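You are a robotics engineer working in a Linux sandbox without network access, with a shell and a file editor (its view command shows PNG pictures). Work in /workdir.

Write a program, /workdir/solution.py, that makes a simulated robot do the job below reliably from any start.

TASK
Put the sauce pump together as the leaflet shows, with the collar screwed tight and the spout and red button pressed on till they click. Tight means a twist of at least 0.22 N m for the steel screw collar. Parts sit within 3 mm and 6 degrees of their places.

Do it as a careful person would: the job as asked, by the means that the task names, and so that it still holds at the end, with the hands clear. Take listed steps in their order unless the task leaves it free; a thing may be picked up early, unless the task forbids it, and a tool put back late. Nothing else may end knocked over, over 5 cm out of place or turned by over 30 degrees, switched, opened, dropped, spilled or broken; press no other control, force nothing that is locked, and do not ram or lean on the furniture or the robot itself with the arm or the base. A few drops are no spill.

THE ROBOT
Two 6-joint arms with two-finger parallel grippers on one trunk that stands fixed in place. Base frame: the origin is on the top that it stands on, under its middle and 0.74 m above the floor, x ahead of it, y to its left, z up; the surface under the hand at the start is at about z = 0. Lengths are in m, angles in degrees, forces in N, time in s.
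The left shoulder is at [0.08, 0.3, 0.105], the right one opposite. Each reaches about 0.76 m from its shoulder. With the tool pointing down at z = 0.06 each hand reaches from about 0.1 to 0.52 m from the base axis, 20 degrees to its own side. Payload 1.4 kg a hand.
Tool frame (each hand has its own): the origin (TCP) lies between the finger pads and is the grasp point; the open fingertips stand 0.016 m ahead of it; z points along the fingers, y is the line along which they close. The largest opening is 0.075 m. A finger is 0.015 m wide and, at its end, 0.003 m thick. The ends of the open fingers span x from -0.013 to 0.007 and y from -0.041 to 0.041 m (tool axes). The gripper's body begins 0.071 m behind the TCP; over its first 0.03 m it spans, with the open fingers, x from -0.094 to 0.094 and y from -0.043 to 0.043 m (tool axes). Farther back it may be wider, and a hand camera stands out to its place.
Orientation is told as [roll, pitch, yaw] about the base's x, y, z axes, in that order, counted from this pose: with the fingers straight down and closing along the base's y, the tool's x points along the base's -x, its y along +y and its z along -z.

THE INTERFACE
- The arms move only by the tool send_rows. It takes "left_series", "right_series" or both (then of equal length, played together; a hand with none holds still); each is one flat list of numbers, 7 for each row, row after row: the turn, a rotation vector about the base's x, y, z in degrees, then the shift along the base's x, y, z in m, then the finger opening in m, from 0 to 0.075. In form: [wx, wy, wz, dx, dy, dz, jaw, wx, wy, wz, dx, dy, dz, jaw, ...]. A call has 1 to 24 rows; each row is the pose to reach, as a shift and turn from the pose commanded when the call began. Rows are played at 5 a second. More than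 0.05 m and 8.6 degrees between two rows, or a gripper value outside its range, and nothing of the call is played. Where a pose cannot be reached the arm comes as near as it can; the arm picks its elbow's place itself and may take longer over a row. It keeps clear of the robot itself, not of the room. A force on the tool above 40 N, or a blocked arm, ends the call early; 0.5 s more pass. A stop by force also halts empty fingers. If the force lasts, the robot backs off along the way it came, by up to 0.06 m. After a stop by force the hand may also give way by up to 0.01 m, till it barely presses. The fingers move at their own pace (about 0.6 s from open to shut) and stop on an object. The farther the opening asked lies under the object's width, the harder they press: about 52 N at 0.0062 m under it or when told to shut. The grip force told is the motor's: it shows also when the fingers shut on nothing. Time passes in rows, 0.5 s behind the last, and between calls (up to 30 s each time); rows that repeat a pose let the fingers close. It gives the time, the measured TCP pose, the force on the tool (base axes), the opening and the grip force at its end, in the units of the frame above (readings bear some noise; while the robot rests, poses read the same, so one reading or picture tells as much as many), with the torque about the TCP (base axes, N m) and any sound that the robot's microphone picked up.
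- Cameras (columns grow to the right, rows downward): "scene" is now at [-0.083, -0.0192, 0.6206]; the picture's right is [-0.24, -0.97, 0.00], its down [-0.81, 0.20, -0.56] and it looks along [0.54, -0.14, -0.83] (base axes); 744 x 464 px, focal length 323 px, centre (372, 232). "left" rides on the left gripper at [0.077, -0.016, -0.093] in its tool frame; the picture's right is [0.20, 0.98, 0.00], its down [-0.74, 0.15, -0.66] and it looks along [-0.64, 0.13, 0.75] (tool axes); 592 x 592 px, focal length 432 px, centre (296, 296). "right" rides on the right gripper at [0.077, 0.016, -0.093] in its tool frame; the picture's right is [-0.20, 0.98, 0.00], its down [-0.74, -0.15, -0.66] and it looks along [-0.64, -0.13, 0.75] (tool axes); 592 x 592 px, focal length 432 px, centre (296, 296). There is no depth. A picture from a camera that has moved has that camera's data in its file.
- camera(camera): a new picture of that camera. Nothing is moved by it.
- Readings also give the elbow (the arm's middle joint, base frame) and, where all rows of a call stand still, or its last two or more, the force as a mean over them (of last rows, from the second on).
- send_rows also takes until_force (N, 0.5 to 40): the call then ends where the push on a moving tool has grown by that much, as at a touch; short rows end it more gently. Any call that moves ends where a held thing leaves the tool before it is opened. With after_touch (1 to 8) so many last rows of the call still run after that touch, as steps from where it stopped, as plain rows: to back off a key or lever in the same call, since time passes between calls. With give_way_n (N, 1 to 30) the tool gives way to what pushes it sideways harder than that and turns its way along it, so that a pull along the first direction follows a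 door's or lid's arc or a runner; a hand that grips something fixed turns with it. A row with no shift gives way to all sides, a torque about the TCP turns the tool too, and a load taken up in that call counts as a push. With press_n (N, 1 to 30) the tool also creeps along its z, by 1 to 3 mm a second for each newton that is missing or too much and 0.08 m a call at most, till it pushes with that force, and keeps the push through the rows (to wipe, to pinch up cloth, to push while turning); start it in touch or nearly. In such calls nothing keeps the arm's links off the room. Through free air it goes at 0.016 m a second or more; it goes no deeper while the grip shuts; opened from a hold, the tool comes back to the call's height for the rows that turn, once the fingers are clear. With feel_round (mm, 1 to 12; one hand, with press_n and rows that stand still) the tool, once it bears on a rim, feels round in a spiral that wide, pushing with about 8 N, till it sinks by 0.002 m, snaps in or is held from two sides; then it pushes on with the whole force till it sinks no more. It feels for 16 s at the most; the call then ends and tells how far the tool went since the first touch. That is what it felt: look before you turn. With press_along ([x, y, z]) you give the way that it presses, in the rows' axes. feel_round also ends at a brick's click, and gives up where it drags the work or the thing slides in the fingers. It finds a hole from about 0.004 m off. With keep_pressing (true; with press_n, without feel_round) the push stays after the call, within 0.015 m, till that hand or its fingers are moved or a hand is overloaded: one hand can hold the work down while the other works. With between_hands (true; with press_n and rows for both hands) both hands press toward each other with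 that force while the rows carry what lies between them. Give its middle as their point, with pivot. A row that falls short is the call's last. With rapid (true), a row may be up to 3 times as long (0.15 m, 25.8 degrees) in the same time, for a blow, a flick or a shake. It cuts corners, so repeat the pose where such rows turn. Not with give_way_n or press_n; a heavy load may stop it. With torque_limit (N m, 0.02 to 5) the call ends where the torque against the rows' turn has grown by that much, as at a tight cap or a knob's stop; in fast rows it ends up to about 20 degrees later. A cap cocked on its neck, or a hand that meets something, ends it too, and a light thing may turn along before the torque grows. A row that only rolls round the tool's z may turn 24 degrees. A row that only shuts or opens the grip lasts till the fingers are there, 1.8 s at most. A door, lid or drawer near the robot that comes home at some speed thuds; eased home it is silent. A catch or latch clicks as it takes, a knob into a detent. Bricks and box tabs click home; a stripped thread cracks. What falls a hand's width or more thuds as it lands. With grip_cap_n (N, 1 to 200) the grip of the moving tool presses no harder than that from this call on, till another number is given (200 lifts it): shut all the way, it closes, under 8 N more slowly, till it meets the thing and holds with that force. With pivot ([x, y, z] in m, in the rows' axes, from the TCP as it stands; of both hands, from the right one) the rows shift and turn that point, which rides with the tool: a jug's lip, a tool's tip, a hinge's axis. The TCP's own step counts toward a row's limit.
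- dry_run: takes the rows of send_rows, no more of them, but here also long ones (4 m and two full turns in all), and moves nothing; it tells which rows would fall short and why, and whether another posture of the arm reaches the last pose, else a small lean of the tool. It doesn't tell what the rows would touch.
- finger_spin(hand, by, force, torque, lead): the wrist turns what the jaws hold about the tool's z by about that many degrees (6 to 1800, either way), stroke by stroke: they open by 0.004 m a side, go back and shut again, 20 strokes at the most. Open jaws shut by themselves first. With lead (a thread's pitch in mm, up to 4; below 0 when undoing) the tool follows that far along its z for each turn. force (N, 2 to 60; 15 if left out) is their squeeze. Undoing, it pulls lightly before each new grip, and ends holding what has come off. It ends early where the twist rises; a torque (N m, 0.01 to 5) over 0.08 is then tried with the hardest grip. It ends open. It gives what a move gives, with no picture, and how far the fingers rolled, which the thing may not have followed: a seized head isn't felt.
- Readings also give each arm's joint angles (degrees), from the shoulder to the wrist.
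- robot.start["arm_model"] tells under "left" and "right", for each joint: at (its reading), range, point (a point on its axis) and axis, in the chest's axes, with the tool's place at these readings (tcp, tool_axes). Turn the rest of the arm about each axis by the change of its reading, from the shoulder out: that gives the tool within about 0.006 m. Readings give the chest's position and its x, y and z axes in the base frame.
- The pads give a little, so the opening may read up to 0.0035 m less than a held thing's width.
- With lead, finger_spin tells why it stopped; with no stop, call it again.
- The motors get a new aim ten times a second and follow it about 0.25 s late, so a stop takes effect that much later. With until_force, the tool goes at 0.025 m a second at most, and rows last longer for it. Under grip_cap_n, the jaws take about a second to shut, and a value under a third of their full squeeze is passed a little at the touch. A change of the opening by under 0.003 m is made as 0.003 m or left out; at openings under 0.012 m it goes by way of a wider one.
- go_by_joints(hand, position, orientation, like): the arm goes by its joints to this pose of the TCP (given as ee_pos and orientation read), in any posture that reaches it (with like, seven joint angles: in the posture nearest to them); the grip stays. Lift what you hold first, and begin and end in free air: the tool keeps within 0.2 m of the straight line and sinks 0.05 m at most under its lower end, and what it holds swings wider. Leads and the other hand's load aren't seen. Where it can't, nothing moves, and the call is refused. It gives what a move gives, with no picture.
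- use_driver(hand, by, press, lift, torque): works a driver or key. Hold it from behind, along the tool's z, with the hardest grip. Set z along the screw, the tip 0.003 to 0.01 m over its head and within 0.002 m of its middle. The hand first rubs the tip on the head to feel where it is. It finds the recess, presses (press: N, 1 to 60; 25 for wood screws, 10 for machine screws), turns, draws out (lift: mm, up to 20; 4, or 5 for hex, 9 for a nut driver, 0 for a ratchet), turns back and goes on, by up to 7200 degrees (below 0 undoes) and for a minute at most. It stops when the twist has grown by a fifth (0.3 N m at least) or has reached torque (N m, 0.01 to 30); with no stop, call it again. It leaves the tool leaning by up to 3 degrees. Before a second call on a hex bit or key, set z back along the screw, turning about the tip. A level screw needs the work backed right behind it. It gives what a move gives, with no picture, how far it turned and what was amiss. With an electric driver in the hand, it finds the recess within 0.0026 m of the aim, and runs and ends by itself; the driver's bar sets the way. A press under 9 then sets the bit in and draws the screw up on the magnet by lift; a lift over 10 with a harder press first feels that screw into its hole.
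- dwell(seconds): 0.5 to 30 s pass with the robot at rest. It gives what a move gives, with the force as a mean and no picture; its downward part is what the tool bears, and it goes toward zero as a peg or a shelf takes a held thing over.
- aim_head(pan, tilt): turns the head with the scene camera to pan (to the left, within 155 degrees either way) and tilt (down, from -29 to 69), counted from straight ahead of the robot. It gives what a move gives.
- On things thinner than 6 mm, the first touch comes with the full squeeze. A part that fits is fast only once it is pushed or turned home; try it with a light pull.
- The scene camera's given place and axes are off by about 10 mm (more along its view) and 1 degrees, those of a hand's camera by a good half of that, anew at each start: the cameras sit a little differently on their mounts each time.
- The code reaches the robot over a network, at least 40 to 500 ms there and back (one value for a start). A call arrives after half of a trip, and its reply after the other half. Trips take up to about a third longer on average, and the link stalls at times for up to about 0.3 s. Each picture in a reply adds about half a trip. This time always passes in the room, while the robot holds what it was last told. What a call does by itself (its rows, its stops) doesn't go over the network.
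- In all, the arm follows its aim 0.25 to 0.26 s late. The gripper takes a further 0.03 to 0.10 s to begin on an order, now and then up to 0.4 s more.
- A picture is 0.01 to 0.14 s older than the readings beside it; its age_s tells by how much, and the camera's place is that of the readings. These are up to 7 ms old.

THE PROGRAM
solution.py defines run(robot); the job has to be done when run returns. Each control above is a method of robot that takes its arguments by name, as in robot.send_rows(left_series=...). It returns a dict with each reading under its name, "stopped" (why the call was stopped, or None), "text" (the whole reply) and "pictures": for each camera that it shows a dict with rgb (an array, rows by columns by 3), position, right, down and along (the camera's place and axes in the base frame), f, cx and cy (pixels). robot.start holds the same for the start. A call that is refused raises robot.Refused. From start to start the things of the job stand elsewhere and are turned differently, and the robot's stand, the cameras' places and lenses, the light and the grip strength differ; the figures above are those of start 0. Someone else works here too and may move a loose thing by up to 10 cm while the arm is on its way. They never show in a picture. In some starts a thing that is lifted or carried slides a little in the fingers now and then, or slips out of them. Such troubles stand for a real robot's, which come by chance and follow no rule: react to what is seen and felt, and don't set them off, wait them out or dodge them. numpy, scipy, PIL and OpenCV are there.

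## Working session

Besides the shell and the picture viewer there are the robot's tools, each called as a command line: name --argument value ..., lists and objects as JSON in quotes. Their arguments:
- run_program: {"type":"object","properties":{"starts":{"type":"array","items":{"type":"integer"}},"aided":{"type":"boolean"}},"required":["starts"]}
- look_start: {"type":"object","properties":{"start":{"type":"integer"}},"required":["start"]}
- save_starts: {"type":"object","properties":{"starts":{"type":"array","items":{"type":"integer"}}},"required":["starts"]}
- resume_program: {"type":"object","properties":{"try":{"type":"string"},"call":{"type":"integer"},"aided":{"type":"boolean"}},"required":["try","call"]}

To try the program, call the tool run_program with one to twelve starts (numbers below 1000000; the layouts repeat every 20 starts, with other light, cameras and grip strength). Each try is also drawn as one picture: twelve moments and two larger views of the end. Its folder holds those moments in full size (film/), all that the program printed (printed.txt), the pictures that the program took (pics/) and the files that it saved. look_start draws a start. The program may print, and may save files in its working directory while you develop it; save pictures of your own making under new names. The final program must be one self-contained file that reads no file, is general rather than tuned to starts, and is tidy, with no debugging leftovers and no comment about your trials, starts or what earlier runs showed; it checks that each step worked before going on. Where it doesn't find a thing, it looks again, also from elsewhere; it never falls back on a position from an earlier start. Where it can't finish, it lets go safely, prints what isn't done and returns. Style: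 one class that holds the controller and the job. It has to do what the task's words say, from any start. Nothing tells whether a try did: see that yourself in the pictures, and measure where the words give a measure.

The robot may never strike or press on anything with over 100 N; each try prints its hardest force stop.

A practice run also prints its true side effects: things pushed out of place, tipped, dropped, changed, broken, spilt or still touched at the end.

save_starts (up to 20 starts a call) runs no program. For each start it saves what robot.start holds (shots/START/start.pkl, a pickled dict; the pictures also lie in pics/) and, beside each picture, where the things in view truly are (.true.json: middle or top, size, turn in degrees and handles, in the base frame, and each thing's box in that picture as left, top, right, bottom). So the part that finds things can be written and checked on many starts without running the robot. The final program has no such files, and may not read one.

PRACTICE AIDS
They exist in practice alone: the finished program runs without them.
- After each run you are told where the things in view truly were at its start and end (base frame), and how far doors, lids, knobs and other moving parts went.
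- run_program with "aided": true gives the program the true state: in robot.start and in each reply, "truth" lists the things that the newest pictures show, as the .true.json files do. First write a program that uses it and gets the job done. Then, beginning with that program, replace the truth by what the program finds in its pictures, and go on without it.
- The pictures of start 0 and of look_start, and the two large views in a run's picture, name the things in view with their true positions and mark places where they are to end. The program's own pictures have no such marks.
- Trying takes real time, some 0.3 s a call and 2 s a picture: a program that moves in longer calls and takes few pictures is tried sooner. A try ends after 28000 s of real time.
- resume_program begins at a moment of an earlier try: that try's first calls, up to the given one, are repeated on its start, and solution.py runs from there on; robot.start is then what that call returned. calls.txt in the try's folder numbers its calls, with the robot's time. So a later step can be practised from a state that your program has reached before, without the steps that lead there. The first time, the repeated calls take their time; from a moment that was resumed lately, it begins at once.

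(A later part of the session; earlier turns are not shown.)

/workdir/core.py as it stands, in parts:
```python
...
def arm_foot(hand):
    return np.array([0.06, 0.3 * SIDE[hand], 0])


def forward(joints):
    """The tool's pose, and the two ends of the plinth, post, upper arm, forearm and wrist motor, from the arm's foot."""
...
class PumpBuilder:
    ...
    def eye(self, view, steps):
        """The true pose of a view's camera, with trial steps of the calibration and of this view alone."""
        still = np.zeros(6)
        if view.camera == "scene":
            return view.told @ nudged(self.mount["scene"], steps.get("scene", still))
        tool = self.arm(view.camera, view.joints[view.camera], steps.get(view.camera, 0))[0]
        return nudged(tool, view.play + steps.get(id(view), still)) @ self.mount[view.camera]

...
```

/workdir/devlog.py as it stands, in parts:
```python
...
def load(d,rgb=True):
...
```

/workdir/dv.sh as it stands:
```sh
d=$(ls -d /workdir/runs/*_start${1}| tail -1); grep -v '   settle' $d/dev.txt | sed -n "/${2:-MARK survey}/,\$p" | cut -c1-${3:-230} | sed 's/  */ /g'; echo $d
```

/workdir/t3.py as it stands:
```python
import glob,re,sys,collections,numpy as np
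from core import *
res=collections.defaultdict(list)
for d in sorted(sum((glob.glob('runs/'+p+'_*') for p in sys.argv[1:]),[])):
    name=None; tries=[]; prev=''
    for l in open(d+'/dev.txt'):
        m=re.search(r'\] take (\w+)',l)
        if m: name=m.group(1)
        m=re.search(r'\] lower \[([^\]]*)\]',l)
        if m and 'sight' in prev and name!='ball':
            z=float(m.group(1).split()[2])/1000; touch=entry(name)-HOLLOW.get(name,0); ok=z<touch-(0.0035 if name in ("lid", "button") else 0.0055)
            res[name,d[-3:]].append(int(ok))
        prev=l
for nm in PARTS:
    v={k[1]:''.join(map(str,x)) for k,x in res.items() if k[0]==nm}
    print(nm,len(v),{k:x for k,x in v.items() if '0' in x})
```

run_program --starts '[170,171,172,173,174,175,176,177,178,179]' --aided true

```text
start 170: the program ran to its end; ended at 723 s after 373 calls; force stops 0; side effects: none; picture: runs/046_start170/film.png
truly, at the start (base frame, m): steel pump jar middle [0.31, -0.01, 0.068], turned -90.0 degrees; black pump lid middle [0.424, 0.192, 0.029], turned -107.0 degrees; white pump barrel middle [0.448, 0.306, 0.065], turned 61.0 degrees; steel valve ball middle [0.265, 0.14, 0.03], turned -90.0 degrees; steel spring middle [0.214, 0.07, 0.04], turned 158.0 degrees; blue piston middle [0.455, 0.041, 0.052], turned 158.0 degrees; steel screw collar middle [0.375, -0.233, 0.025], turned 19.0 degrees; black pump spout middle [0.319, -0.377, 0.029], turned -26.0 degrees; red push button middle [0.224, -0.137, 0.02], turned -34.0 degrees; ball rest middle [0.265, 0.14, 0.018], turned -90.0 degrees; green prep board middle [0.34, -0.01, 0.006], turned -90.0 degrees; sauce pump leaflet middle [0.61, -0.01, 0.133], turned -90.0 degrees
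truly, at the end (base frame, m): steel pump jar middle [0.309, -0.009, 0.068], turned -92.0 degrees; black pump lid middle [0.309, -0.009, 0.133], turned -93.0 degrees; blue piston middle [0.309, -0.009, 0.17], turned 136.0 degrees; steel screw collar middle [0.309, -0.009, 0.15], turned 54.0 degrees; black pump spout middle [0.278, -0.007, 0.213], turned -93.0 degrees; red push button middle [0.309, -0.009, 0.23], turned -68.0 degrees; ball rest middle [0.265, 0.141, 0.018], turned -90.0 degrees; green prep board middle [0.34, -0.01, 0.006], turned -90.0 degrees
The pump is put together.

start 171: the program ran to its end; ended at 842 s after 385 calls; force stops 0; side effects: none; picture: runs/046_start171/film.png
truly, at the start (base frame, m): steel pump jar middle [0.215, -0.038, 0.068], turned 101.0 degrees; black pump lid middle [0.39, -0.072, 0.029], turned 95.0 degrees; white pump barrel middle [0.349, 0.162, 0.065], turned 38.0 degrees; steel valve ball middle [0.261, 0.07, 0.03], turned -90.0 degrees; steel spring middle [0.401, 0.259, 0.04], turned -178.0 degrees; blue piston middle [0.449, -0.232, 0.052], turned 69.0 degrees; steel screw collar middle [0.464, -0.353, 0.025], turned 59.0 degrees; black pump spout middle [0.325, -0.419, 0.029], turned 71.0 degrees; red push button middle [0.222, -0.304, 0.02], turned -112.0 degrees; green prep board middle [0.336, -0.08, 0.006], turned -90.0 degrees; ball rest middle [0.261, 0.07, 0.018], turned -90.0 degrees; sauce pump leaflet middle [0.609, -0.065, 0.133], turned -88.0 degrees
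truly, at the end (base frame, m): steel pump jar middle [0.266, -0.063, 0.068], turned 80.0 degrees; black pump lid middle [0.266, -0.063, 0.133], turned 78.0 degrees; blue piston middle [0.266, -0.063, 0.17], turned 97.0 degrees; steel screw collar middle [0.266, -0.063, 0.15], turned 84.0 degrees; black pump spout middle [0.297, -0.068, 0.213], turned 80.0 degrees; red push button middle [0.266, -0.063, 0.23], turned 8.0 degrees; green prep board middle [0.336, -0.08, 0.006], turned -90.0 degrees; ball rest middle [0.261, 0.071, 0.017], turned -90.0 degrees
The pump is put together.

start 172: the program ran to its end; ended at 844 s after 410 calls; force stops 0; side effects: none; picture: runs/046_start172/film.png
truly, at the start (base frame, m): steel pump jar middle [0.219, -0.047, 0.068], turned -162.0 degrees; black pump lid middle [0.393, 0.083, 0.029], turned -87.0 degrees; white pump barrel middle [0.343, 0.293, 0.065], turned -53.0 degrees; steel valve ball middle [0.213, 0.076, 0.03], turned -88.0 degrees; steel spring middle [0.258, 0.157, 0.04], turned -154.0 degrees; blue piston middle [0.395, -0.014, 0.052], turned -44.0 degrees; steel screw collar middle [0.322, -0.369, 0.025], turned 108.0 degrees; red push button middle [0.422, -0.328, 0.02], turned -53.0 degrees; green prep board middle [0.293, -0.071, 0.006], turned -88.0 degrees; sauce pump leaflet middle [0.56, -0.06, 0.133], turned -90.0 degrees; ball rest middle [0.213, 0.076, 0.018], turned -88.0 degrees
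truly, at the end (base frame, m): steel pump jar middle [0.219, -0.047, 0.068], turned -162.0 degrees; black pump lid middle [0.219, -0.047, 0.133], turned -164.0 degrees; blue piston middle [0.219, -0.047, 0.17], turned -51.0 degrees; steel screw collar middle [0.219, -0.047, 0.15], turned 154.0 degrees; black pump spout middle [0.21, -0.018, 0.213], turned -163.0 degrees; red push button middle [0.219, -0.047, 0.23], turned 1.0 degrees; ball rest middle [0.212, 0.078, 0.017], turned -88.0 degrees; green prep board middle [0.293, -0.071, 0.006], turned -88.0 degrees; sauce pump leaflet middle [0.56, -0.06, 0.133], turned -90.0 degrees
The pump is put together.

start 173: the program ran to its end; ended at 709 s after 389 calls; force stops 0; side effects: none; picture: runs/046_start173/film.png
truly, at the start (base frame, m): steel pump jar middle [0.211, 0.011, 0.068], turned 109.0 degrees; black pump lid middle [0.396, -0.132, 0.029], turned -164.0 degrees; white pump barrel middle [0.491, 0.274, 0.048], turned 168.0 degrees; steel valve ball middle [0.251, 0.123, 0.03], turned -87.0 degrees; steel spring middle [0.351, 0.321, 0.04], turned 126.0 degrees; blue piston middle [0.376, 0.047, 0.052], turned -37.0 degrees; steel screw collar middle [0.447, -0.299, 0.025], turned -25.0 degrees; black pump spout middle [0.313, -0.284, 0.029], turned -167.0 degrees; red push button middle [0.244, -0.144, 0.02], turned 30.0 degrees; ball rest middle [0.251, 0.123, 0.018], turned -87.0 degrees; sauce pump leaflet middle [0.601, 0.081, 0.133], turned -88.0 degrees; green prep board middle [0.332, -0.023, 0.006], turned -87.0 degrees
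truly, at the end (base frame, m): steel pump jar middle [0.277, 0.0, 0.068], turned -2.0 degrees; black pump lid middle [0.277, 0.0, 0.133], turned 176.0 degrees; blue piston middle [0.277, 0.0, 0.17], turned -2.0 degrees; steel screw collar middle [0.277, 0.0, 0.15], turned 28.0 degrees; black pump spout middle [0.276, -0.031, 0.213], turned -1.0 degrees; red push button middle [0.277, 0.0, 0.23], turned 60.0 degrees; ball rest middle [0.251, 0.124, 0.018], turned -87.0 degrees; sauce pump leaflet middle [0.601, 0.081, 0.133], turned -88.0 degrees; green prep board middle [0.332, -0.023, 0.006], turned -87.0 degrees
The pump is put together.

start 174: the program ran to its end; ended at 892 s after 439 calls; force stops 0; side effects: none; picture: runs/046_start174/film.png
truly, at the start (base frame, m): steel pump jar middle [0.223, -0.048, 0.068], turned -89.0 degrees; black pump lid middle [0.345, 0.122, 0.029], turned -89.0 degrees; white pump barrel middle [0.287, 0.227, 0.065], turned -168.0 degrees; steel valve ball middle [0.225, 0.104, 0.03], turned -89.0 degrees; steel spring middle [0.22, 0.164, 0.04], turned 73.0 degrees; blue piston middle [0.329, -0.241, 0.052], turned -111.0 degrees; steel screw collar middle [0.381, -0.312, 0.025], turned -135.0 degrees; black pump spout middle [0.185, -0.338, 0.029], turned -130.0 degrees; red push button middle [0.191, -0.152, 0.02], turned -68.0 degrees; ball rest middle [0.225, 0.104, 0.018], turned -89.0 degrees; green prep board middle [0.304, -0.045, 0.006], turned -89.0 degrees; sauce pump leaflet middle [0.559, 0.024, 0.133], turned -89.0 degrees
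truly, at the end (base frame, m): steel pump jar middle [0.221, -0.048, 0.068], turned -93.0 degrees; black pump lid middle [0.221, -0.048, 0.133], turned -95.0 degrees; blue piston middle [0.221, -0.048, 0.17], turned -78.0 degrees; steel screw collar middle [0.221, -0.048, 0.15], turned -101.0 degrees; black pump spout middle [0.19, -0.046, 0.213], turned -94.0 degrees; red push button middle [0.221, -0.048, 0.23], turned -112.0 degrees; ball rest middle [0.226, 0.105, 0.018], turned -88.0 degrees; green prep board middle [0.304, -0.045, 0.006], turned -89.0 degrees; sauce pump leaflet middle [0.559, 0.024, 0.133], turned -89.0 degrees
The pump is put together.

start 175: the program ran to its end; ended at 788 s after 436 calls; force stops 0; side effects: none; picture: runs/046_start175/film.png
truly, at the start (base frame, m): steel pump jar middle [0.249, -0.023, 0.068], turned -16.0 degrees; black pump lid middle [0.358, 0.223, 0.029], turned 179.0 degrees; white pump barrel middle [0.347, 0.392, 0.065], turned -145.0 degrees; steel valve ball middle [0.255, 0.194, 0.03], turned -87.0 degrees; steel spring middle [0.444, 0.396, 0.04], turned 49.0 degrees; blue piston middle [0.404, 0.1, 0.052], turned -31.0 degrees; steel screw collar middle [0.286, -0.149, 0.025], turned -40.0 degrees; black pump spout middle [0.31, -0.241, 0.029], turned -62.0 degrees; red push button middle [0.206, -0.132, 0.016], turned 88.0 degrees; ball rest middle [0.255, 0.194, 0.018], turned -87.0 degrees; green prep board middle [0.336, 0.047, 0.006], turned -87.0 degrees; sauce pump leaflet middle [0.6, 0.036, 0.133], turned -90.0 degrees
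truly, at the end (base frame, m): steel pump jar middle [0.246, -0.025, 0.068], turned -21.0 degrees; black pump lid middle [0.246, -0.025, 0.133], turned 157.0 degrees; blue piston middle [0.246, -0.025, 0.17], turned -64.0 degrees; steel screw collar middle [0.246, -0.025, 0.15], turned -25.0 degrees; black pump spout middle [0.236, -0.054, 0.213], turned -19.0 degrees; red push button middle [0.246, -0.025, 0.23], turned 124.0 degrees; ball rest middle [0.255, 0.194, 0.017], turned -87.0 degrees; green prep board middle [0.336, 0.047, 0.006], turned -87.0 degrees
The pump is put together.

start 176: the program ran to its end; ended at 825 s after 413 calls; force stops 0; side effects: none; picture: runs/046_start176/film.png
truly, at the start (base frame, m): steel pump jar middle [0.322, -0.08, 0.068], turned -52.0 degrees; black pump lid middle [0.396, 0.087, 0.029], turned 158.0 degrees; white pump barrel middle [0.401, 0.294, 0.065], turned -69.0 degrees; steel valve ball middle [0.265, 0.09, 0.03], turned -90.0 degrees; steel spring middle [0.215, 0.134, 0.04], turned 18.0 degrees; blue piston middle [0.44, -0.181, 0.052], turned -54.0 degrees; steel screw collar middle [0.37, -0.391, 0.025], turned 122.0 degrees; black pump spout middle [0.173, -0.338, 0.02], turned -115.0 degrees; red push button middle [0.203, -0.161, 0.016], turned 31.0 degrees; ball rest middle [0.265, 0.09, 0.018], turned -90.0 degrees; green prep board middle [0.34, -0.06, 0.006], turned -90.0 degrees; sauce pump leaflet middle [0.611, 0.07, 0.133], turned -84.0 degrees
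truly, at the end (base frame, m): steel pump jar middle [0.322, -0.079, 0.068], turned -54.0 degrees; black pump lid middle [0.322, -0.079, 0.133], turned 124.0 degrees; blue piston middle [0.322, -0.079, 0.17], turned -35.0 degrees; steel screw collar middle [0.322, -0.079, 0.15], turned 149.0 degrees; black pump spout middle [0.296, -0.096, 0.213], turned -56.0 degrees; red push button middle [0.322, -0.079, 0.23], turned -69.0 degrees; ball rest middle [0.266, 0.09, 0.017], turned -90.0 degrees; green prep board middle [0.34, -0.06, 0.006], turned -90.0 degrees
Trouble with the collar: the collar slipped out of the right hand
The pump is put together.

start 177: the program ran to its end; ended at 836 s after 463 calls; force stops 0; side effects: none; picture: runs/046_start177/film.png
truly, at the start (base frame, m): steel pump jar middle [0.178, -0.012, 0.068], turned -90.0 degrees; black pump lid middle [0.332, 0.13, 0.029], turned -11.0 degrees; white pump barrel middle [0.479, 0.31, 0.017], turned -80.0 degrees; steel valve ball middle [0.215, 0.14, 0.03], turned -90.0 degrees; steel spring middle [0.29, 0.364, 0.04], turned -157.0 degrees; blue piston middle [0.348, -0.049, 0.052], turned -122.0 degrees; steel screw collar middle [0.375, -0.294, 0.025], turned 70.0 degrees; black pump spout middle [0.212, -0.272, 0.029], turned 100.0 degrees; red push button middle [0.153, 0.163, 0.016], turned 72.0 degrees; ball rest middle [0.215, 0.14, 0.018], turned -90.0 degrees; sauce pump leaflet middle [0.551, 0.01, 0.133], turned -88.0 degrees; green prep board middle [0.29, -0.01, 0.006], turned -90.0 degrees
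truly, at the end (base frame, m): steel pump jar middle [0.256, 0.005, 0.068], turned -3.0 degrees; black pump lid middle [0.256, 0.005, 0.133], turned -5.0 degrees; blue piston middle [0.256, 0.004, 0.17], turned -165.0 degrees; steel screw collar middle [0.256, 0.005, 0.15], turned 117.0 degrees; black pump spout middle [0.254, -0.027, 0.213], turned -3.0 degrees; red push button middle [0.256, 0.004, 0.23], turned -33.0 degrees; ball rest middle [0.215, 0.14, 0.017], turned -90.0 degrees
Trouble with the barrel: the barrel slipped out of the left hand
The pump is put together.

start 178: the program ran to its end; ended at 718 s after 412 calls; force stops 0; side effects: none; picture: runs/046_start178/film.png
truly, at the start (base frame, m): steel pump jar middle [0.324, -0.021, 0.068], turned -100.0 degrees; black pump lid middle [0.431, 0.159, 0.029], turned -100.0 degrees; white pump barrel middle [0.309, 0.207, 0.065], turned -93.0 degrees; steel valve ball middle [0.265, 0.14, 0.03], turned -90.0 degrees; steel spring middle [0.506, 0.257, 0.011], turned -90.0 degrees; blue piston middle [0.34, -0.137, 0.052], turned -138.0 degrees; steel screw collar middle [0.396, -0.291, 0.025], turned -167.0 degrees; black pump spout middle [0.334, -0.251, 0.029], turned 174.0 degrees; red push button middle [0.233, -0.136, 0.02], turned 88.0 degrees; ball rest middle [0.265, 0.14, 0.018], turned -90.0 degrees; green prep board middle [0.34, -0.01, 0.006], turned -90.0 degrees; sauce pump leaflet middle [0.617, 0.016, 0.133], turned -91.0 degrees
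truly, at the end (base frame, m): steel pump jar middle [0.323, -0.02, 0.068], turned -102.0 degrees; black pump lid middle [0.324, -0.02, 0.133], turned -102.0 degrees; blue piston middle [0.324, -0.02, 0.17], turned -162.0 degrees; steel screw collar middle [0.324, -0.02, 0.15], turned -130.0 degrees; black pump spout middle [0.294, -0.013, 0.213], turned -102.0 degrees; red push button middle [0.324, -0.02, 0.23], turned 126.0 degrees; ball rest middle [0.266, 0.141, 0.017], turned -90.0 degrees; green prep board middle [0.34, -0.01, 0.006], turned -90.0 degrees
The pump is put together.

start 179: the program ran to its end; ended at 882 s after 445 calls; force stops 0; side effects: none; picture: runs/046_start179/film.png
truly, at the start (base frame, m): steel pump jar middle [0.212, -0.07, 0.068], turned 30.0 degrees; black pump lid middle [0.419, 0.095, 0.029], turned -143.0 degrees; white pump barrel middle [0.153, 0.065, 0.017], turned -111.0 degrees; steel valve ball middle [0.265, 0.04, 0.03], turned -90.0 degrees; steel spring middle [0.369, 0.304, 0.011], turned -180.0 degrees; blue piston middle [0.425, -0.151, 0.052], turned 175.0 degrees; steel screw collar middle [0.43, -0.403, 0.025], turned -173.0 degrees; black pump spout middle [0.238, -0.388, 0.029], turned 92.0 degrees; red push button middle [0.363, -0.443, 0.02], turned 77.0 degrees; green prep board middle [0.34, -0.11, 0.006], turned -90.0 degrees; sauce pump leaflet middle [0.61, -0.11, 0.133], turned -90.0 degrees; ball rest middle [0.265, 0.04, 0.018], turned -90.0 degrees
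truly, at the end (base frame, m): steel pump jar middle [0.312, -0.058, 0.068], turned 25.0 degrees; black pump lid middle [0.312, -0.058, 0.133], turned -157.0 degrees; blue piston middle [0.311, -0.058, 0.17], turned -173.0 degrees; steel screw collar middle [0.312, -0.058, 0.15], turned -151.0 degrees; black pump spout middle [0.323, -0.087, 0.213], turned 22.0 degrees; red push button middle [0.311, -0.058, 0.23], turned 146.0 degrees; green prep board middle [0.34, -0.11, 0.006], turned -90.0 degrees; ball rest middle [0.265, 0.04, 0.017], turned -90.0 degrees; sauce pump leaflet middle [0.61, -0.11, 0.133], turned -90.0 degrees
The pump is put together.
```

```bash
cd /workdir; export OMP_NUM_THREADS=1 OPENBLAS_NUM_THREADS=1; python3 t3.py 046; for d in runs/045_* runs/046_*; do echo -n "${d: -3} "; grep 'steps' $d/dev.txt | tail -1 | sed 's/.*steps//; s/  */ /g' | cut -c1-90 | tr '\n' ' '; echo -n " | strokes $(grep -c '\] screw' $d/dev.txt) last above $(grep '\] screw' $d/dev.txt | tail -1 | awk '{print $6}') | STOPPED $(grep -c STOPPED $d/dev.txt) | align $(grep '\] align' $d/dev.txt | awk '{print $4}' | tr '\n' ' ') | push $(grep -E 'push .*(click|snap)' $d/dev.txt | awk '{print $4}' | tr '\n' ' ')"; echo; done
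```

```text
jar 0 {}
lid 10 {}
barrel 10 {}
ball 0 {}
spring 10 {}
piston 10 {}
collar 10 {}
spout 10 {}
button 10 {'174': '0001'}
160  [27. 25. 34. 38. 60.]  | strokes 12 last above 0.1 | STOPPED 1 | align 0.5  | push 16 12 
161  [15. 33. 42. 40.]  | strokes 14 last above 1.0 | STOPPED 1 | align 0.9  | push 20 12 
162  [23. 46. 49.]  | strokes 12 last above 0.9 | STOPPED 2 | align -0.3  | push 20 12 
163  [24. 25. 37. 47.]  | strokes 13 last above 1.5 | STOPPED 1 | align -0.3  | push 20 12 
164  [19. 36. 50. 54.]  | strokes 14 last above 1.1 | STOPPED 1 | align 1.3  | push 20 12 
165  [13. 19. 32. 44. 43.]  | strokes 13 last above 1.5 | STOPPED 1 | align 1.9  | push 12 12 
166  [16. 13. 37. 40.]  | strokes 14 last above 1.9 | STOPPED 1 | align 0.1  | push 20 12 
167  [30. 36. 36. 36. 37. 59.]  | strokes 12 last above -0.1 | STOPPED 1 | align -3.3 0.6  | push 12 12 
168  [10. 28. 32. 41. 47.]  | strokes 14 last above 1.6 | STOPPED 1 | align 0.9  | push 16 12 
169  [22. 29. 42. 64.]  | strokes 13 last above 0.7 | STOPPED 1 | align -0.7  | push 16 12 
170  [17. 42. 45.]  | strokes 12 last above 0.3 | STOPPED 2 | align -0.1  | push 20 16 
171  [32. 34. 41. 41.]  | strokes 12 last above 0.7 | STOPPED 1 | align 1.1  | push 16 12 
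172  [29. 45. 43.]  | strokes 16 last above 1.1 | STOPPED 1 | align 1.3  | push 20 12 
173  [21. 29. 50. 46.]  | strokes 13 last above 1.0 | STOPPED 1 | align 0.4  | push 16 12 
174  [18. 34. 44. 44.]  | strokes 16 last above 3.1 | STOPPED 1 | align -3.2 1.4  | push 16 12 
175  [13. 23. 26. 35. 42. 51.]  | strokes 16 last above 1.5 | STOPPED 1 | align 1.5  | push 16 12 
176  [17. 25. 31. 55. 73.]  | strokes 13 last above 0.7 | STOPPED 1 | align 0.2  | push 16 12 
177  [32. 39. 42.]  | strokes 14 last above 2.0 | STOPPED 1 | align 3.4 0.9  | push 16 12 
178  [15. 22. 41. 51.]  | strokes 13 last above 0.9 | STOPPED 1 | align -0.7  | push 20 12 
179  [15. 23. 31. 43. 41.]  | strokes 13 last above 0.9 | STOPPED 1 | align 1.2  | push 16 12 
```

```bash
cd /workdir; sh dv.sh 174 'MARK piston' 150 | grep -e '\] screw' -e stroke | cut -d' ' -f4-7 | tr '\n' ';'; echo; sh dv.sh 174 'MARK spout' 170 | sed -n 1,40p
```

```text
right 6.5 8 40;0.83 0.84 10.9 [223.5;0.76 0.8 11.2 [222.8;0.74 0.77 10.6 [222.9;0.75 0.76 10.0 [222.7;0.76 0.84 9.3 [223.;0.73 0.75 8.8 [222.7;0.74 0.75 8.2 [222.4;0.72 0.75 7.6 [222.9;0.75 0.77 6.9 [222.4;0.73 0.77 6.5 [222.7;0.71 0.72 6.0 [222.6;0.71 0.73 5.3 [222.1;0.76 0.83 5.0 [220.4;0.68 0.68 4.3 [221.8;0.69 0.71 3.6 [222.4;0.72 0.74 3.1 [222.6;
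[380 789s] MARK spout wall 1892 cpu 121 mem 488
[380 789s] take button right 0.9 lean 45 False
[385 803s] seen 0.84 [-0.4 -0.9 0. ] [ 0.1 -0.1 -0.2 -0.2 0.5 -0. 3.4 -3.6 1.4]
[388 810s] shut tcp [ 195.7 -162.8 30.7] F [-0.5 -1.9 3.7] T [ 2. 0. -5.] w 38.2 g 58 | 
[390 817s] watch left 0.99 -60.0 50.0 0.3 0.9
[394 821s] sight grip [-0.8 -0.5 -1.5] [ 0.3 0.2 -0.1] jar [0.4 0. ] tool [-1.4 -0.6 2.2] [82 81 78 74 77 80] at [ -1.1 0.3 239.9]
[398 828s] sight grip [ 0.2 0.3 -0.6] [-0.2 -0.4 0.1] jar [-0.1 -0.1] tool [ 0.5 0.2 -0.8] [80 77 68 77 77 81] at [ 2.7 0.1 220.1]
[399 833s] lower [ -0.4 2.8 214.8][ 0.9 -1.2] tcp [220.4 -53.9 243.5] F [ 0.5 -0.4 1.2] T [-3. -1. -1.] w 38.2 g 58 | 
[400 834s] lower [ 3.1 1.2 226.8][-0.1 -0.5] tcp [218.9 -57. 255.7] F [-0.9 -0.7 -0.8] T [ 0. -4. -1.] w 38.2 g 58 | 
[402 834s] sight grip [ 0.1 -0. -0.2] [ 0.1 -0.4 -0.1] jar [ 0.1 -0.3] tool [-0.5 0.4 0.2] [81 75 73 77 77 82] at [ 2.6 0.5 227.2]
[410 844s] sight grip [-0.3 -0. 0.5] [-0.1 0.3 0.1] jar [-0.1 0.5] tool [ 0.8 -0.4 0.7] [79 71 73 78 79 82] at [ 1.2 4.6 222.2]
[414 848s] sight grip [ 0.1 0. -0.2] [ 0. 0. -0.] jar [-0. -0.3] tool [ 0.3 0.1 -0.4] [79 72 72 80 79 83] at [ 1.5 3.2 220.6]
[415 853s] lower [ -2.8 2.2 215. ][ 1.4 -1. ] tcp [220.1 -51.8 243.7] F [-0.3 -1.4 3.1] T [-3. 5. 0.] w 38.2 g 58 | 
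[416 855s] lower [ -0.2 1.1 226.5][ 0. -0.4] tcp [219. -53.8 255.3] F [-0.5 0.1 -1.1] T [2. 0. 4.] w 38.2 g 58 | 
[418 855s] sight grip [-0. -0.1 -0.2] [ 0.1 -0.6 -0.1] jar [ 0.1 -0.4] tool [-0.7 0.1 -0.7] [79 82 71 78 76 83] at [ -0.6 0.4 225.9]
[422 860s] sight grip [0. 0.1 0.2] [-0.1 0.4 0.1] jar [ 0.1 -0.1] tool [-0.2 -0. 0.1] [76 88 73 80 79 84] at [ -1.3 0.4 221.8]
[423 865s] lower [ -1.9 3.1 214.5][ 1.1 -0.7] tcp [221.3 -53.1 243.2] F [0. 0.7 2.8] T [-4. -1. -1.] w 38.2 g 58 | 
[424 866s] lower [ 0. 1.5 228.1][ 0.2 -0.1] tcp [219.7 -54.6 257. ] F [ 0.4 0. -1.2] T [ 2. -2. 1.] w 38.2 g 58 | 
[426 866s] sight grip [-0. -0.1 -0. ] [ 0.1 -0.2 -0. ] jar [-0.1 0.4] tool [ 0.5 -0.2 -0.4] [81 76 71 79 75 84] at [ 0.7 2.3 227.8]
[430 871s] sight grip [ 0.1 0. -0.1] [-0. 0. 0.] jar [0. 0.1] tool [-0.1 0.1 -0.3] [78 82 68 75 78 82] at [ 2.4 -1.5 222.2]
[431 876s] lower [ 0.4 2.4 213.6][ 1. -0.8] tcp [220.3 -54.6 242.3] F [ 1.1 -1.1 0.8] T [0. 1. 1.] w 38.2 g 57 | 
[432 878s] push 6 [ 1.7 1.4 212. ] tcp [219.3 -55.6 240.9] F [-0.5 -0.7 6.1] T [ 2. -5. -1.] w 38.2 g 58 | 
[433 880s] push 12 [ 3.8 1.1 208.6] tcp [218.9 -57.4 237.5] F [ 0.5 0.4 13.1] T [ 0. -10. 2.] w 38.2 g 58 | heard: snap
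[436 885s] MARK button wall 2078 cpu 134 mem 488
[438 891s] MARK hands wall 2083 cpu 135 mem 488
[439 891s] TRUE jar [0.221, -0.048, 0.068] yaw -93.0 tilt 0 [0.012, 0.124]
[439 891s] TRUE lid [0.221, -0.048, 0.133] yaw -95.0 tilt 0 [0.116, 0.15]
[439 891s] TRUE piston [0.221, -0.048, 0.17] yaw -78.0 tilt 0 [0.13, 0.21]
[439 891s] TRUE collar [0.221, -0.048, 0.15] yaw -101.0 tilt 0 [0.137, 0.163]
[439 891s] TRUE spout [0.19, -0.046, 0.213] yaw -94.0 tilt 0 [0.196, 0.23]
[439 891s] TRUE button [0.221, -0.048, 0.23] yaw -112.0 tilt 0 [0.222, 0.237]
[439 891s] END wall 2085 cpu 135 mem 488
/workdir/runs/046_start174
```

```bash
cd /workdir; export OMP_NUM_THREADS=1 OPENBLAS_NUM_THREADS=1; cat > t8.py <<'E'
import glob,re,pickle,numpy as np
from core import *
n=0
for d in sorted(glob.glob('runs/0[34]*_start*')):
    try: L=open(d+'/dev.txt').read().split('\n')
    except: continue
    n+=1
    last=None
    for l in L:
        m=re.match(r'\[(\d+) (\d+)s\] shut tcp \[([^\]]*)\]',l)
        if m: last=m
        m=re.match(r'\[(\d+) (\d+)s\] TROUBLE (\w+) .*slipped out of the (\w+)',l)
        if m and last:
            try:
                st=pickle.load(open(f'{d}/st_trouble_{m.group(1)}.pkl','rb'))
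                j=st['aimed'][m.group(4)]; p=(forward(j)[0][:3,3]+arm_foot(m.group(4)))*1000
                jar=st['things'].get('jar',np.eye(4))[:2,3]*1000
            except Exception as e: p=jar=None
            print(d[5:],m.group(3),'calls',int(m.group(1))-int(last.group(1)),'s',int(m.group(2))-int(last.group(2)),'from',np.array(last.group(3).split(),float).round(),'at',p is not None and p.round(),'to jar',p is not None and round(norm(p[:2]-jar)))
print(n)
E
python3 t8.py
```

```text
031_start1 collar calls 1 s 2 from [ 274. -258.   33.] at [ 274. -253.   67.] to jar 140
031_start5 lid calls 2 s 3 from [406. 175.  43.] at [281.  21. 176.] to jar 2
031_start5 lid calls 2 s 5 from [412. 174.  44.] at [282.  20. 177.] to jar 1
031_start5 collar calls 1 s 2 from [ 364. -237.   32.] at [ 361. -235.   56.] to jar 268
034_start3 lid calls 2 s 4 from [362. 105.  44.] at [271.  -6. 169.] to jar 16
034_start3 collar calls 1 s 2 from [ 373. -295.   32.] at [ 370. -293.   65.] to jar 290
034_start7 lid calls 2 s 6 from [356.  42.  44.] at [ 326. -298.  335.] to jar 448
034_start7 piston calls 9 s 17 from [474. -70.  50.] at [239. 129. 219.] to jar 14
034_start8 ball calls 1 s 1 from [217.  96.  42.] at [223.  95.  65.] to jar 244
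037_start100 spring calls 2 s 5 from [331. 167.  31.] at [ 316. -106.  203.] to jar 10
037_start108 lid calls 2 s 4 from [334. 104.  44.] at [ 353. -109.  174.] to jar 5
038_start109 spring calls 1 s 2 from [194. 192.  22.] at [191. 192.  44.] to jar 332
038_start109 piston calls 2 s 3 from [467.  60.  77.] at [ 280. -127.  247.] to jar 3
038_start111 barrel calls 1 s 2 from [348. 166. 120.] at [345. 167. 147.] to jar 116
038_start115 lid calls 2 s 4 from [358. 224.  43.] at [255. -13. 171.] to jar 11
038_start115 collar calls 1 s 2 from [ 284. -155.   31.] at [ 286. -159.   47.] to jar 140
038_start115 collar calls 1 s 2 from [ 288. -160.   31.] at [ 290. -163.   49.] to jar 146
038_start115 spout calls 2 s 3 from [ 336. -228.   31.] at [249. -45. 239.] to jar 17
038_start115 spout calls 1 s 1 from [ 336. -286.   39.] at [ 336. -285.   55.] to jar 273
038_start127 spring calls 2 s 4 from [471. 154.  22.] at [331. 159.  60.] to jar 278
038_start127 collar calls 1 s 2 from [ 365. -351.   34.] at [ 371. -348.   50.] to jar 249
042_start157 collar calls 1 s 2 from [ 373. -295.   32.] at [ 371. -294.   54.] to jar 306
043_start155 lid calls 2 s 6 from [359. 225.  43.] at False to jar False
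045_start163 spout calls 2 s 3 from [ 208. -306.   38.] at [ 324. -255.   63.] to jar 239
046_start176 collar calls 2 s 4 from [ 369. -392.   33.] at [322. -84. 252.] to jar 5
046_start177 barrel calls 2 s 4 from [370. 200.  40.] at [252.   7. 270.] to jar 7
98
```

```bash
cd /workdir; cat devlog.py | head -40; ls runs/046_start177 | grep -v '^d_' | tr '\n' ' '
```

```text
import pickle, numpy as np
class Logged:
    """dev only: records every call and reply"""
    def __init__(s, robot):
        s._r=robot; s.start=robot.start; s.Refused=robot.Refused; s._f=open('log.pkl','wb'); s.n=0; s.truth=robot.start.get('truth')
        s._put('start',{},robot.start)
    def _put(s,name,kw,r):
        d={k:v for k,v in r.items() if k!='pictures'}
        d['pictures']={c:{k:v for k,v in p.items() if k!='rgb'} for c,p in r.get('pictures',{}).items()}
        pickle.dump((s.n,name,kw,d),s._f); s._f.flush()
    def __getattr__(s,name):
        def call(**kw):
            s.n+=1
            r=getattr(s._r,name)(**kw); s._put(name,kw,r); s.truth=r.get('truth',s.truth); return r
        return call
def load(d,rgb=True):
    import glob,cv2,re
    out=[]; f=open(d+'/log.pkl','rb')
    while True:
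        try: out.append(pickle.load(f))
        except EOFError: break
    if rgb:
        fs={}
        for p in sorted(glob.glob(d+'/pics/*.png'),key=lambda p:int(p.split('/')[-1].split('_')[0])): fs.setdefault(p[:-4].split('_')[-1],[]).append(p)
        for n,name,kw,r in out:
            for c,p in r['pictures'].items():
                if fs.get(c): p['file']=fs[c].pop(0)
    return out
def rgb(p):
    import cv2
    return dict(p,rgb=cv2.imread(p['file'])[:,:,::-1].copy())
calls.txt dev.txt film film.png log.pkl pics printed.txt solution.py st_ball.pkl st_barrel.pkl st_button.pkl st_collar.pkl st_hands.pkl st_jar.pkl st_lid.pkl st_piston.pkl st_spout.pkl st_spring.pkl st_survey.pkl st_trouble_94.pkl 
```

```bash
cd /workdir; cat src/b_vision.py
```

```text
# ------------------------------------------------------------------------------------------- pictures

def told_pose(picture):
    axes = np.array([picture["right"], picture["down"], picture["along"]]).T
    return pose(picture["position"], Rotation.from_matrix(axes).as_matrix())


def new_view(camera, picture):
    """A picture ready for use. Its cover holds the depth at which the robot's arms hide the room."""
    rgb = np.asarray(picture["rgb"], np.float32)
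    return SimpleNamespace(camera=camera, rgb=rgb, told=told_pose(picture), focal=picture["f"], layers={}, coiling=None,
                           centre=np.array([picture["cx"], picture["cy"]]) - 0.5,
                           cover=np.full(rgb.shape[:2], 9, np.float32))


def layer(make):
    """Keep what a function makes of a view with that view."""
    def kept(view, *arguments):
        if (make, arguments) not in view.layers:
            view.layers[make, arguments] = make(view, *arguments)
        return view.layers[make, arguments]
    return kept


def blur(image, sigma):
    return cv2.GaussianBlur(image, (0, 0), sigma)


def disc(radius):
    return cv2.getStructuringElement(cv2.MORPH_ELLIPSE, (2 * int(radius) + 1,) * 2)


def rounded(value):
    """The nearest power of the root of two, so that like sizes share their tables."""
    return 2 ** (np.round(2 * np.log2(value)) / 2)


def slopes(image):
    return [np.atleast_3d(cv2.Sobel(image, cv2.CV_32F, *order)) / 8 for order in ((1, 0), (0, 1))]


def sample(image, spots):
    flat = spots.astype(np.float32).reshape(-1, spots.shape[-2], 2)
    values = cv2.remap(image, flat, None, cv2.INTER_LINEAR, borderMode=cv2.BORDER_REPLICATE)
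    return values.reshape(spots.shape[:-1] + values.shape[2:])


def pixels(view, points):
    """Where points, given in the camera's frame, show in the picture."""
    return view.centre + view.focal * points[..., :2] / np.maximum(points[..., 2:], 0.001)


def in_sight(view, points):
    spots = pixels(view, points)
    inside = ((spots > 4) & (spots < 2 * view.centre - 4)).all(-1) & (points[..., 2] > 0.02)
    spots = np.where(inside[..., None], np.round(spots), 0).astype(int)
    return inside & (points[..., 2] < view.cover[spots[..., 1], spots[..., 0]])


def zoom(view, frame):
    """Pixels for each mm at a thing, given in the camera's frame."""
    return rounded(view.focal / max(norm(frame[:3, 3]), 0.08) / 1000)


@layer
def tone(view):
    return blur(16 * np.sqrt(view.rgb + 4), 0.7)


@layer
def coils(view, scale):
    """Near 1 where strong edges lie close together, as on the spring; where its direction is known, only those across it."""
    across, down = slopes(tone(view))
    strength = np.hypot(across, down) if view.coiling is None else np.abs(across * view.coiling[0] + down * view.coiling[1])
    busy = cv2.morphologyEx(ramp(strength.mean(2), 3, 10), cv2.MORPH_CLOSE, disc(1 + 2.5 * scale))
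    return cv2.morphologyEx(busy, cv2.MORPH_OPEN, disc(1 + 6 * scale))


@layer
def edge_image(view, spring, scale):
    return blur(coils(view, scale), 0.5 + scale)[..., None] * np.float32(100 + 100 * scale) if spring else tone(view)


@layer
def grain(view, spring, scale, sigma):
    """The edges' direction as cosine and sine of the double angle, fading where there is no clear edge."""
    across, down = slopes(blur(edge_image(view, spring, scale), sigma / 2))
    field = np.stack([(across ** 2 - down ** 2).sum(2), 2 * (across * down).sum(2)], 2)
    field /= (across ** 2 + down ** 2).sum(2, keepdims=True) + np.float32(40 / max(sigma, 1))
    return blur(field, sigma)


@layer
def colours(view):
    """How well each pixel suits each of the things' colours, from 0 to 1."""
    red, green, blue = cv2.split(blur(view.rgb, 0.6))
    top = np.maximum(np.maximum(red, green), blue)
    out = {"red": ramp((red - np.maximum(green, blue)) / (red + 20), 0.15, 0.35),
           "green": ramp((green - (red + blue) / 2) / (green + 20), 0.07, 0.14),
           "blue": ramp((blue - red) / (blue + 20), 0.27, 0.45),
           "black": ramp(top / np.percentile(top, 70), 0.56, 0.4)}
    out["pale"] = 1 - np.maximum.reduce(list(out.values()))
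    out["steel"] = 1 - np.maximum(np.maximum(out["red"], out["blue"]), (out["black"] + out["green"]) / 2)
    return {name: image.astype(np.float32) for name, image in out.items()}


COLOUR = {"board": "green", "leaflet": "pale", "jar": "steel", "lid": "black", "barrel": "pale", "rest": "pale",
          "ball": "steel", "spring": "steel", "piston": "blue", "collar": "steel", "spout": "black", "button": "red"}


def suits(view, name, scale):
    return colours(view)[COLOUR[name]] * coils(view, scale) if name == "spring" else colours(view)[COLOUR[name]]


def cover_hull(view, points, margin):
    """Note that the convex body round these points, given in the camera's frame, hides what is behind it."""
    if points[:, 2].min() > 0.005:
        hull = cv2.convexHull(np.clip(pixels(view, points), -9000, 9000).round().astype(np.int32))
        mask = cv2.fillConvexPoly(np.zeros(view.cover.shape, np.uint8), hull, 1)
        cv2.polylines(mask, [hull], True, 1, 1 + 2 * int(margin))
        view.cover[(mask > 0) & (view.cover > points[:, 2].mean())] = points[:, 2].mean()


def cover_beads(view, centres, radii):
    for centre, spot, radius in zip(centres, pixels(view, centres), radii):
        if centre[2] > radius + 0.02 and np.abs(spot).max() < 3000:
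            mask = np.zeros(view.cover.shape, np.uint8)
            cv2.circle(mask, spot.round().astype(int), int(2 + view.focal * radius / centre[2]), 1, -1)
            view.cover[(mask > 0) & (view.cover > centre[2])] = centre[2]


# ------------------------------------------------------------------------------------------- outlines

def hidden(name, eye, points):
    """Which points the thing hides from the eye, all given in the thing's frame."""
    out = np.zeros(len(points), bool)
    for piece in SHAPES[name] if name != "ball" else ():
        start = within(piece, points)
        ray = within(piece, eye) - start + 1e-9
        low = np.array([-piece.a - piece.radius, -piece.b - piece.radius, piece.low]) + 0.0003
        high = np.array([piece.a + piece.radius, piece.b + piece.radius, piece.high]) - 0.0003
        ends = np.array([low - start, high - start]) / ray
        enter, leave = np.maximum(ends.min(0).max(1), 0), np.minimum(ends.max(0).min(1), 1)
        hit = np.flatnonzero(leave > enter)
        if len(hit):
            inside = start[hit, :2] + np.linspace(enter[hit], leave[hit], 9)[..., None] * ray[hit, :2]
            out[hit] |= (norm(np.maximum(np.abs(inside) - (piece.a, piece.b), 0), axis=2) < piece.radius - 0.0003).any(0)
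    return out


def outline(name, eye, step):
    """Points on the edges and contours of a thing that an eye sees, and the directions of the lines there."""
    if name == "ball":
        round_about = rim(0.008, 0, 0, step)[1]
        ray = unit(eye - middle(name))
        axes = np.array([unit(np.cross(ray, Z)), np.cross(ray, unit(np.cross(ray, Z)))])
        return middle(name) + 0.008 * round_about @ axes, np.cross(ray, round_about @ axes)
    points, lines = [], []
    for piece in SHAPES[name]:
        here, along = [], []
        rims = [(piece.radius, piece.high), (piece.bore, piece.high), (piece.radius, piece.low)]
        for radius, height in rims[:3 if piece.high - piece.low > 0.0015 else 2]:
            if radius:
                ring, normals = rim(radius, piece.a, piece.b, step)
                here.append(at_height(ring, height))
                along.append(at_height(normals[:, ::-1] * (-1, 1), 0))
        heights = np.linspace(piece.low, piece.high, 2 * int((piece.high - piece.low) / step) + 1)[1::2]
        for corner, side in product(set(product((piece.a, -piece.a), (piece.b, -piece.b))), (1, -1)):
            ray = within(piece, eye)[:2] - corner
            angle = np.arctan2(ray[1], ray[0]) + side * np.arccos(min(piece.radius / norm(ray), 1))
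            normal = np.array([np.cos(angle), np.sin(angle)])
            if (normal * corner >= 0).all():
                here.append(np.c_[np.tile(corner + piece.radius * normal, (len(heights), 1)), heights])
                along.append(np.tile(Z, (len(heights), 1)))
        points.append(without(piece, np.vstack(here)))
        lines.append(without(piece, np.vstack(along)) - without(piece, np.zeros(3)))
    points, lines = np.vstack(points), np.vstack(lines)
    shown = ~hidden(name, eye, points)
    if name == "spring":  # only its silhouette counts
        facing = (points - middle(name)) * (eye - points)
        shown &= (facing[:, :2].sum(1) < 1e-6) | (facing[:, 2] < 0)
    return points[shown], lines[shown]


def unhidden(view, seen, name, points):
    """Which points of a thing show, with all things' poses given in the camera's frame."""
    points = carry(seen[name], points)
    shown, ray = in_sight(view, points), unit(carry(seen[name], middle(name)))
    for other, frame in seen.items():
        near = norm(np.cross(carry(frame, middle(other)), ray)) < size(other) + 1.5 * size(name)
        if near and other not in (name, "board"):
            back = inv(frame)
            shown &= ~hidden(other, back[:3, 3], carry(back, points))
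    return shown


def traced(view, seen, name):
    """A thing's visible outline: the points in its own frame, their pixels, and the normals in the picture."""
    frame = seen[name]
    spacing = (2.5 if view.camera == "scene" else 4) * (3 if name in ("board", "leaflet") else 1)
    points, lines = outline(name, inv(frame)[:3, 3], spacing / zoom(view, frame) / 1000)
    shown = unhidden(view, seen, name, points)
    points, lines = points[shown], lines[shown]
    spots = pixels(view, carry(frame, points))
    along = unit(pixels(view, carry(frame, points + lines * 1e-4)) - spots)
    return points, spots, along[:, ::-1] * (1, -1)


def agreement(field, spots, normals):
    """How well the picture's edges run along an outline at each of its points, from -1 to 1."""
    doubled = np.c_[normals[:, 0] ** 2 - normals[:, 1] ** 2, 2 * normals[:, 0] * normals[:, 1]]
    return (sample(field, spots) * doubled).sum(-1)


def nearest_edges(image, spots, normals, reach):
    """For each outline point, the offset along its normal to the best edge within reach, and its strength."""
    steps = np.arange(-reach - 2, reach + 3)
    across = spots[:, None] + steps[:, None] * normals[:, None]
    profile = sum(np.atleast_3d(sample(image, across + side * normals[:, None, ::-1] * (1, -1))) for side in (-1.5, 0, 1.5))
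    slope = norm(profile[:, 2:] - profile[:, :-2], axis=2) / 6
    before, here, after = slope[:, :-2], slope[:, 1:-1], slope[:, 2:]
    peak = (here >= before) & (here > after)
    offset = steps[2:-2] + peak * (before - after) / np.minimum(before - 2 * here + after, -1e-6) / 2
    best = np.arange(len(spots)), (peak * here / (here + 8) * np.exp(-1.4 * (offset / reach) ** 2)).argmax(1)
    return offset[best], (here * peak)[best]


def misfit_colour(view, seen, name, frames):
    """The share of a thing's visible surface that has the wrong colour, for each pose in the camera's frame."""
    points = core(name)
    points = points[unhidden(view, seen, name, points)]
    if not len(points):
        return 0
    return 1 - sample(suits(view, name, zoom(view, seen[name])), pixels(view, carry(frames, points))).mean(-1)


def evidence(view, seen, name, frames, blurred_by):
    """How much speaks for a thing standing at each of several nearby poses, given in the camera's frame."""
    points, _, normals = traced(view, seen, name)
    if len(points) < 6:
        return np.zeros(len(frames))
    scale = zoom(view, seen[name])
    field = grain(view, name == "spring", scale if name == "spring" else 0, rounded(max(blurred_by * scale, 0.8)))
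    fit = agreement(field, pixels(view, carry(frames, points)), normals).mean(-1)
    par = 0.2 if COLOUR[name] in ("pale", "steel", "green") else -0.05
    return len(points) * (fit - par - 0.7 * misfit_colour(view, seen, name, frames))


def support(view, seen, name):
    """The share of a thing's visible outline that lies on edges of the picture, and the number of its points.

    Edges that run only one way may belong to anything, so the direction with the least support limits the share.
    """
    _, spots, normals = traced(view, seen, name)
    if len(spots) < 6:
        return 0, 0
    scale = zoom(view, seen[name])
    source = (True, scale) if name == "spring" else (False, 0)
    slack = 1 + scale * (1 if name == "spring" else 0.25)
    offset, strength = nearest_edges(edge_image(view, *source), spots, normals, int(slack + 1.5))
    along = agreement(grain(view, *source, 1), spots + offset[:, None] * normals, normals)
    good = ramp(np.abs(offset), slack + 0.5, slack - 0.5) * ramp(strength, 1, 3) * ramp(along, 0, 0.2)
    facing = (normals @ spin(Z, np.arange(0, 180, 15))[:, :2, 0].T) ** 4
    share = min(good.mean(), 2 * ((good @ facing + 3 * good.mean()) / (facing.sum(0) + 3)).min())
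    return share * (1 - ramp(misfit_colour(view, seen, name, seen[name]), 0.25, 0.9)), len(spots)


def adjust(layout, spreads, names, reaches, start):
    """Fit unknowns of the given spreads so that the named things' outlines fall on the pictures' edges.

    layout turns stacks of trial values, keyed like spreads, into views with the things' poses in their cameras' frames.
    """
    spread = np.concatenate(list(spreads.values()))
    cuts = np.cumsum([len(values) for values in spreads.values()])[:-1]
    state = np.concatenate([start.get(key, 0 * values) for key, values in spreads.items()]) / np.maximum(spread, 1e-9)
    probes = np.eye(len(spread) + 1)[:, 1:] / 1000
    for reach in reaches:
        rows = [np.zeros((0, len(spread) + 2))]
        for view, stacks in layout(dict(zip(spreads, np.split((state + probes) * spread, cuts, 1)))):
            stacks = {name: np.broadcast_to(frames, (len(probes), 4, 4)) for name, frames in stacks.items()}
            seen = {name: frames[0] for name, frames in stacks.items()}
            for name in names:
                points, spots, normals = traced(view, seen, name)
                if len(points):
                    image = edge_image(view, name == "spring", zoom(view, seen[name]) if name == "spring" else 0)
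                    near = max(2, reach // 2) if view.camera == "scene" else reach
                    moved = ((pixels(view, carry(stacks[name][1:], points)) - spots) * normals).sum(-1).T * 1000
                    offset, strength = nearest_edges(image, spots, normals, near)
                    scatter = max(near / 4, 0.6) * (3 if name == "spring" else 1)
                    rows.append(np.c_[moved / scatter, offset / scatter, strength])
        rows, change = np.vstack(rows), np.zeros(len(spread))
        slope, offset, strength = rows[:, :-2], rows[:, -2], rows[:, -1]
        for softness in (4, 2, 1.5, 1.5, 1.5):
            weight = strength / (strength + 6) / (1 + ((offset - slope @ change) / softness) ** 2) ** 2 / 3
            change = np.linalg.solve(slope.T @ (slope * weight[:, None]) + np.eye(len(spread)), slope.T @ (weight * offset) - state)
        state += change
    return dict(zip(spreads, np.split(state * spread, cuts)))


def finger_misfit(view, mount, opening, spots):
    """The distance in pixels from these spots to the fingers' outline, as a camera on this mount sees it."""
    gaps = []
    for finger in pixels(view, carry(inv(mount), finger_corners(opening)[:, :-1].reshape(-1, 3))).reshape(2, -1, 4, 2):
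        for corners in np.concatenate([finger[:-1], finger[1:]], 1):
            hull = corners[cv2.convexHull(corners.astype(np.float32), returnPoints=False)[:, 0]]
            normals = unit(np.roll(hull, -1, 0) - hull)[:, ::-1] * (1, -1)
            gaps.append((spots @ normals.T - (normals * hull).sum(1)).max(1))
    return np.min(gaps, 0)


def find_mount(view, told, opening):
    """Where a hand camera truly sits on its tool, from the outline of the dark fingers on a light ground."""
    light = blur(view.rgb.max(2), 0.6)
    level = cv2.threshold(light.astype(np.uint8), 0, 1, cv2.THRESH_OTSU)[0]
    labels = cv2.connectedComponents(cv2.morphologyEx(np.uint8(light < level), cv2.MORPH_OPEN, disc(2)))[1]
    fingers = np.isin(labels, labels[-150:-30]) & (labels > 0)
    spots = np.vstack(cv2.findContours(np.uint8(fingers), cv2.RETR_LIST, cv2.CHAIN_APPROX_NONE)[0])[::3, 0].astype(float)
    spots = spots[((spots > (5, 120)) & (spots < 2 * view.centre - (5, 120))).all(1)]
    normals = unit(sample(np.dstack(slopes(light)), spots))
    offset, strength = nearest_edges(light, spots, normals, 3)
    spots = (spots + offset[:, None] * normals)[strength > 8]
    spread, state = np.array([0.005] * 3 + [0.4] * 3), np.zeros(6)
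    for scatter in (30, 15, 8, 4, 2, 1):
        def residuals(trial):
            gap = finger_misfit(view, nudged(told, trial * spread), opening, spots) / scatter
            return np.r_[0.6 * gap / np.sqrt(1 + gap ** 2), trial]
        state = least_squares(residuals, state, max_nfev=8).x
    return nudged(told, state * spread), np.mean(np.abs(residuals(state)[:-6]) < 0.4)


def on_level(view, eye, spots, height):
    """Where the rays through these pixels meet a level plane."""
    rays = at_height((spots - view.centre) / view.focal, 1) @ eye[:3, :3].T
    return eye[:3, 3] + rays * ((height - eye[2, 3]) / rays[:, 2:])


def square(step, count):
    """Level shifts of up to so many steps each way."""
    steps = step * np.arange(-count, count + 1)
    return at_height(np.array(list(product(steps, steps))), 0)


def attitudes(name, board, place, fineness, toppled=False):
    """The ways in which a thing may rest near a place: upright, lying, tipped over the board's edge, or even toppled."""
    upright = spin(Z, np.arange(0, PERIOD.get(name, 1), fineness))
    depth, outward = board_edge(board, place)
    floors = {BOARD_TOP * (depth + slack > 0) for slack in (-0.015, 0.015)}
    turns = [(turn, floor) for turn in upright for floor in floors]
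    for fall in [spin(Y, SLENDER[name])] if name in SLENDER else TOPPLED.get(name, ()) if toppled else ():
        turns += [(turn, floor) for turn in spin(Z, np.arange(0, 360, fineness)) @ fall for floor in floors]
    if -size(name) - 0.02 < depth < 0.02:
        tips = {"jar": (9,), "lid": (9,), "spout": (16,), "collar": (21,), "button": (30,)}.get(name, (30, 42, 54, 66))
        turns += [(spin(np.cross(Z, outward), tip) @ turn, 0) for turn in upright for tip in tips if name not in ("ball", "rest")]
    return [laid(name, pose(turn=turn), floor) for turn, floor in turns]


def can_rest(name, frame, things):
    """Whether a thing could stay in this pose: borne by the board or the table, and inside nothing else."""
    points = carry(frame, np.vstack(skin(name)))
    depth = board_edge(things["board"], carry(frame, middle(name)))[0]
    sunk = (floor_under(things["board"], points, 0.005) - points[:, 2]).max() + SHAPES[name][0].low
    borne = depth > -0.012 if lowest(name, frame) > BOARD_TOP / 2 else depth < 0.004 and sunk < 0.005
    from_foot = np.abs(np.abs(points) - arm_foot("left"))[:, :2]
    clear = norm(from_foot, axis=1).min() > 0.055 and (from_foot > FOOT_PLATE).any(1).all()
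    behind = within(SHAPES["leaflet"][0], carry(inv(things["leaflet"]) @ frame, middle(name)))
    clear &= behind[2] > 0 or abs(behind[1]) > SHAPES["leaflet"][0].b
    return borne and clear and all(distance(other, carry(inv(things[other]), points)).min() > -0.008
                                   for other in things if other not in (name, "board"))


def unexplained(view, seen):
    """Which pixels show neither the arms, nor a known thing, nor the board's green edge."""
    mask, green = np.uint8(view.cover < 1), cv2.dilate(np.uint8(colours(view)["green"] > 0.5), disc(2))
    for name, frame in seen.items():
        for points in skin(name):
            points = carry(frame, points)
            if (points[:, 2] > 0.02).any():
                spots = np.clip(pixels(view, points), -9000, 9000).round().astype(np.int32)
                if name == "board":
                    for ring in np.split(spots, 2):
                        mask |= cv2.polylines(0 * green, [cv2.convexHull(ring)], True, 1, 3) & green
                else:
                    cv2.fillConvexPoly(mask, cv2.convexHull(spots), 1)
    return cv2.dilate(mask, disc(3)) == 0
```

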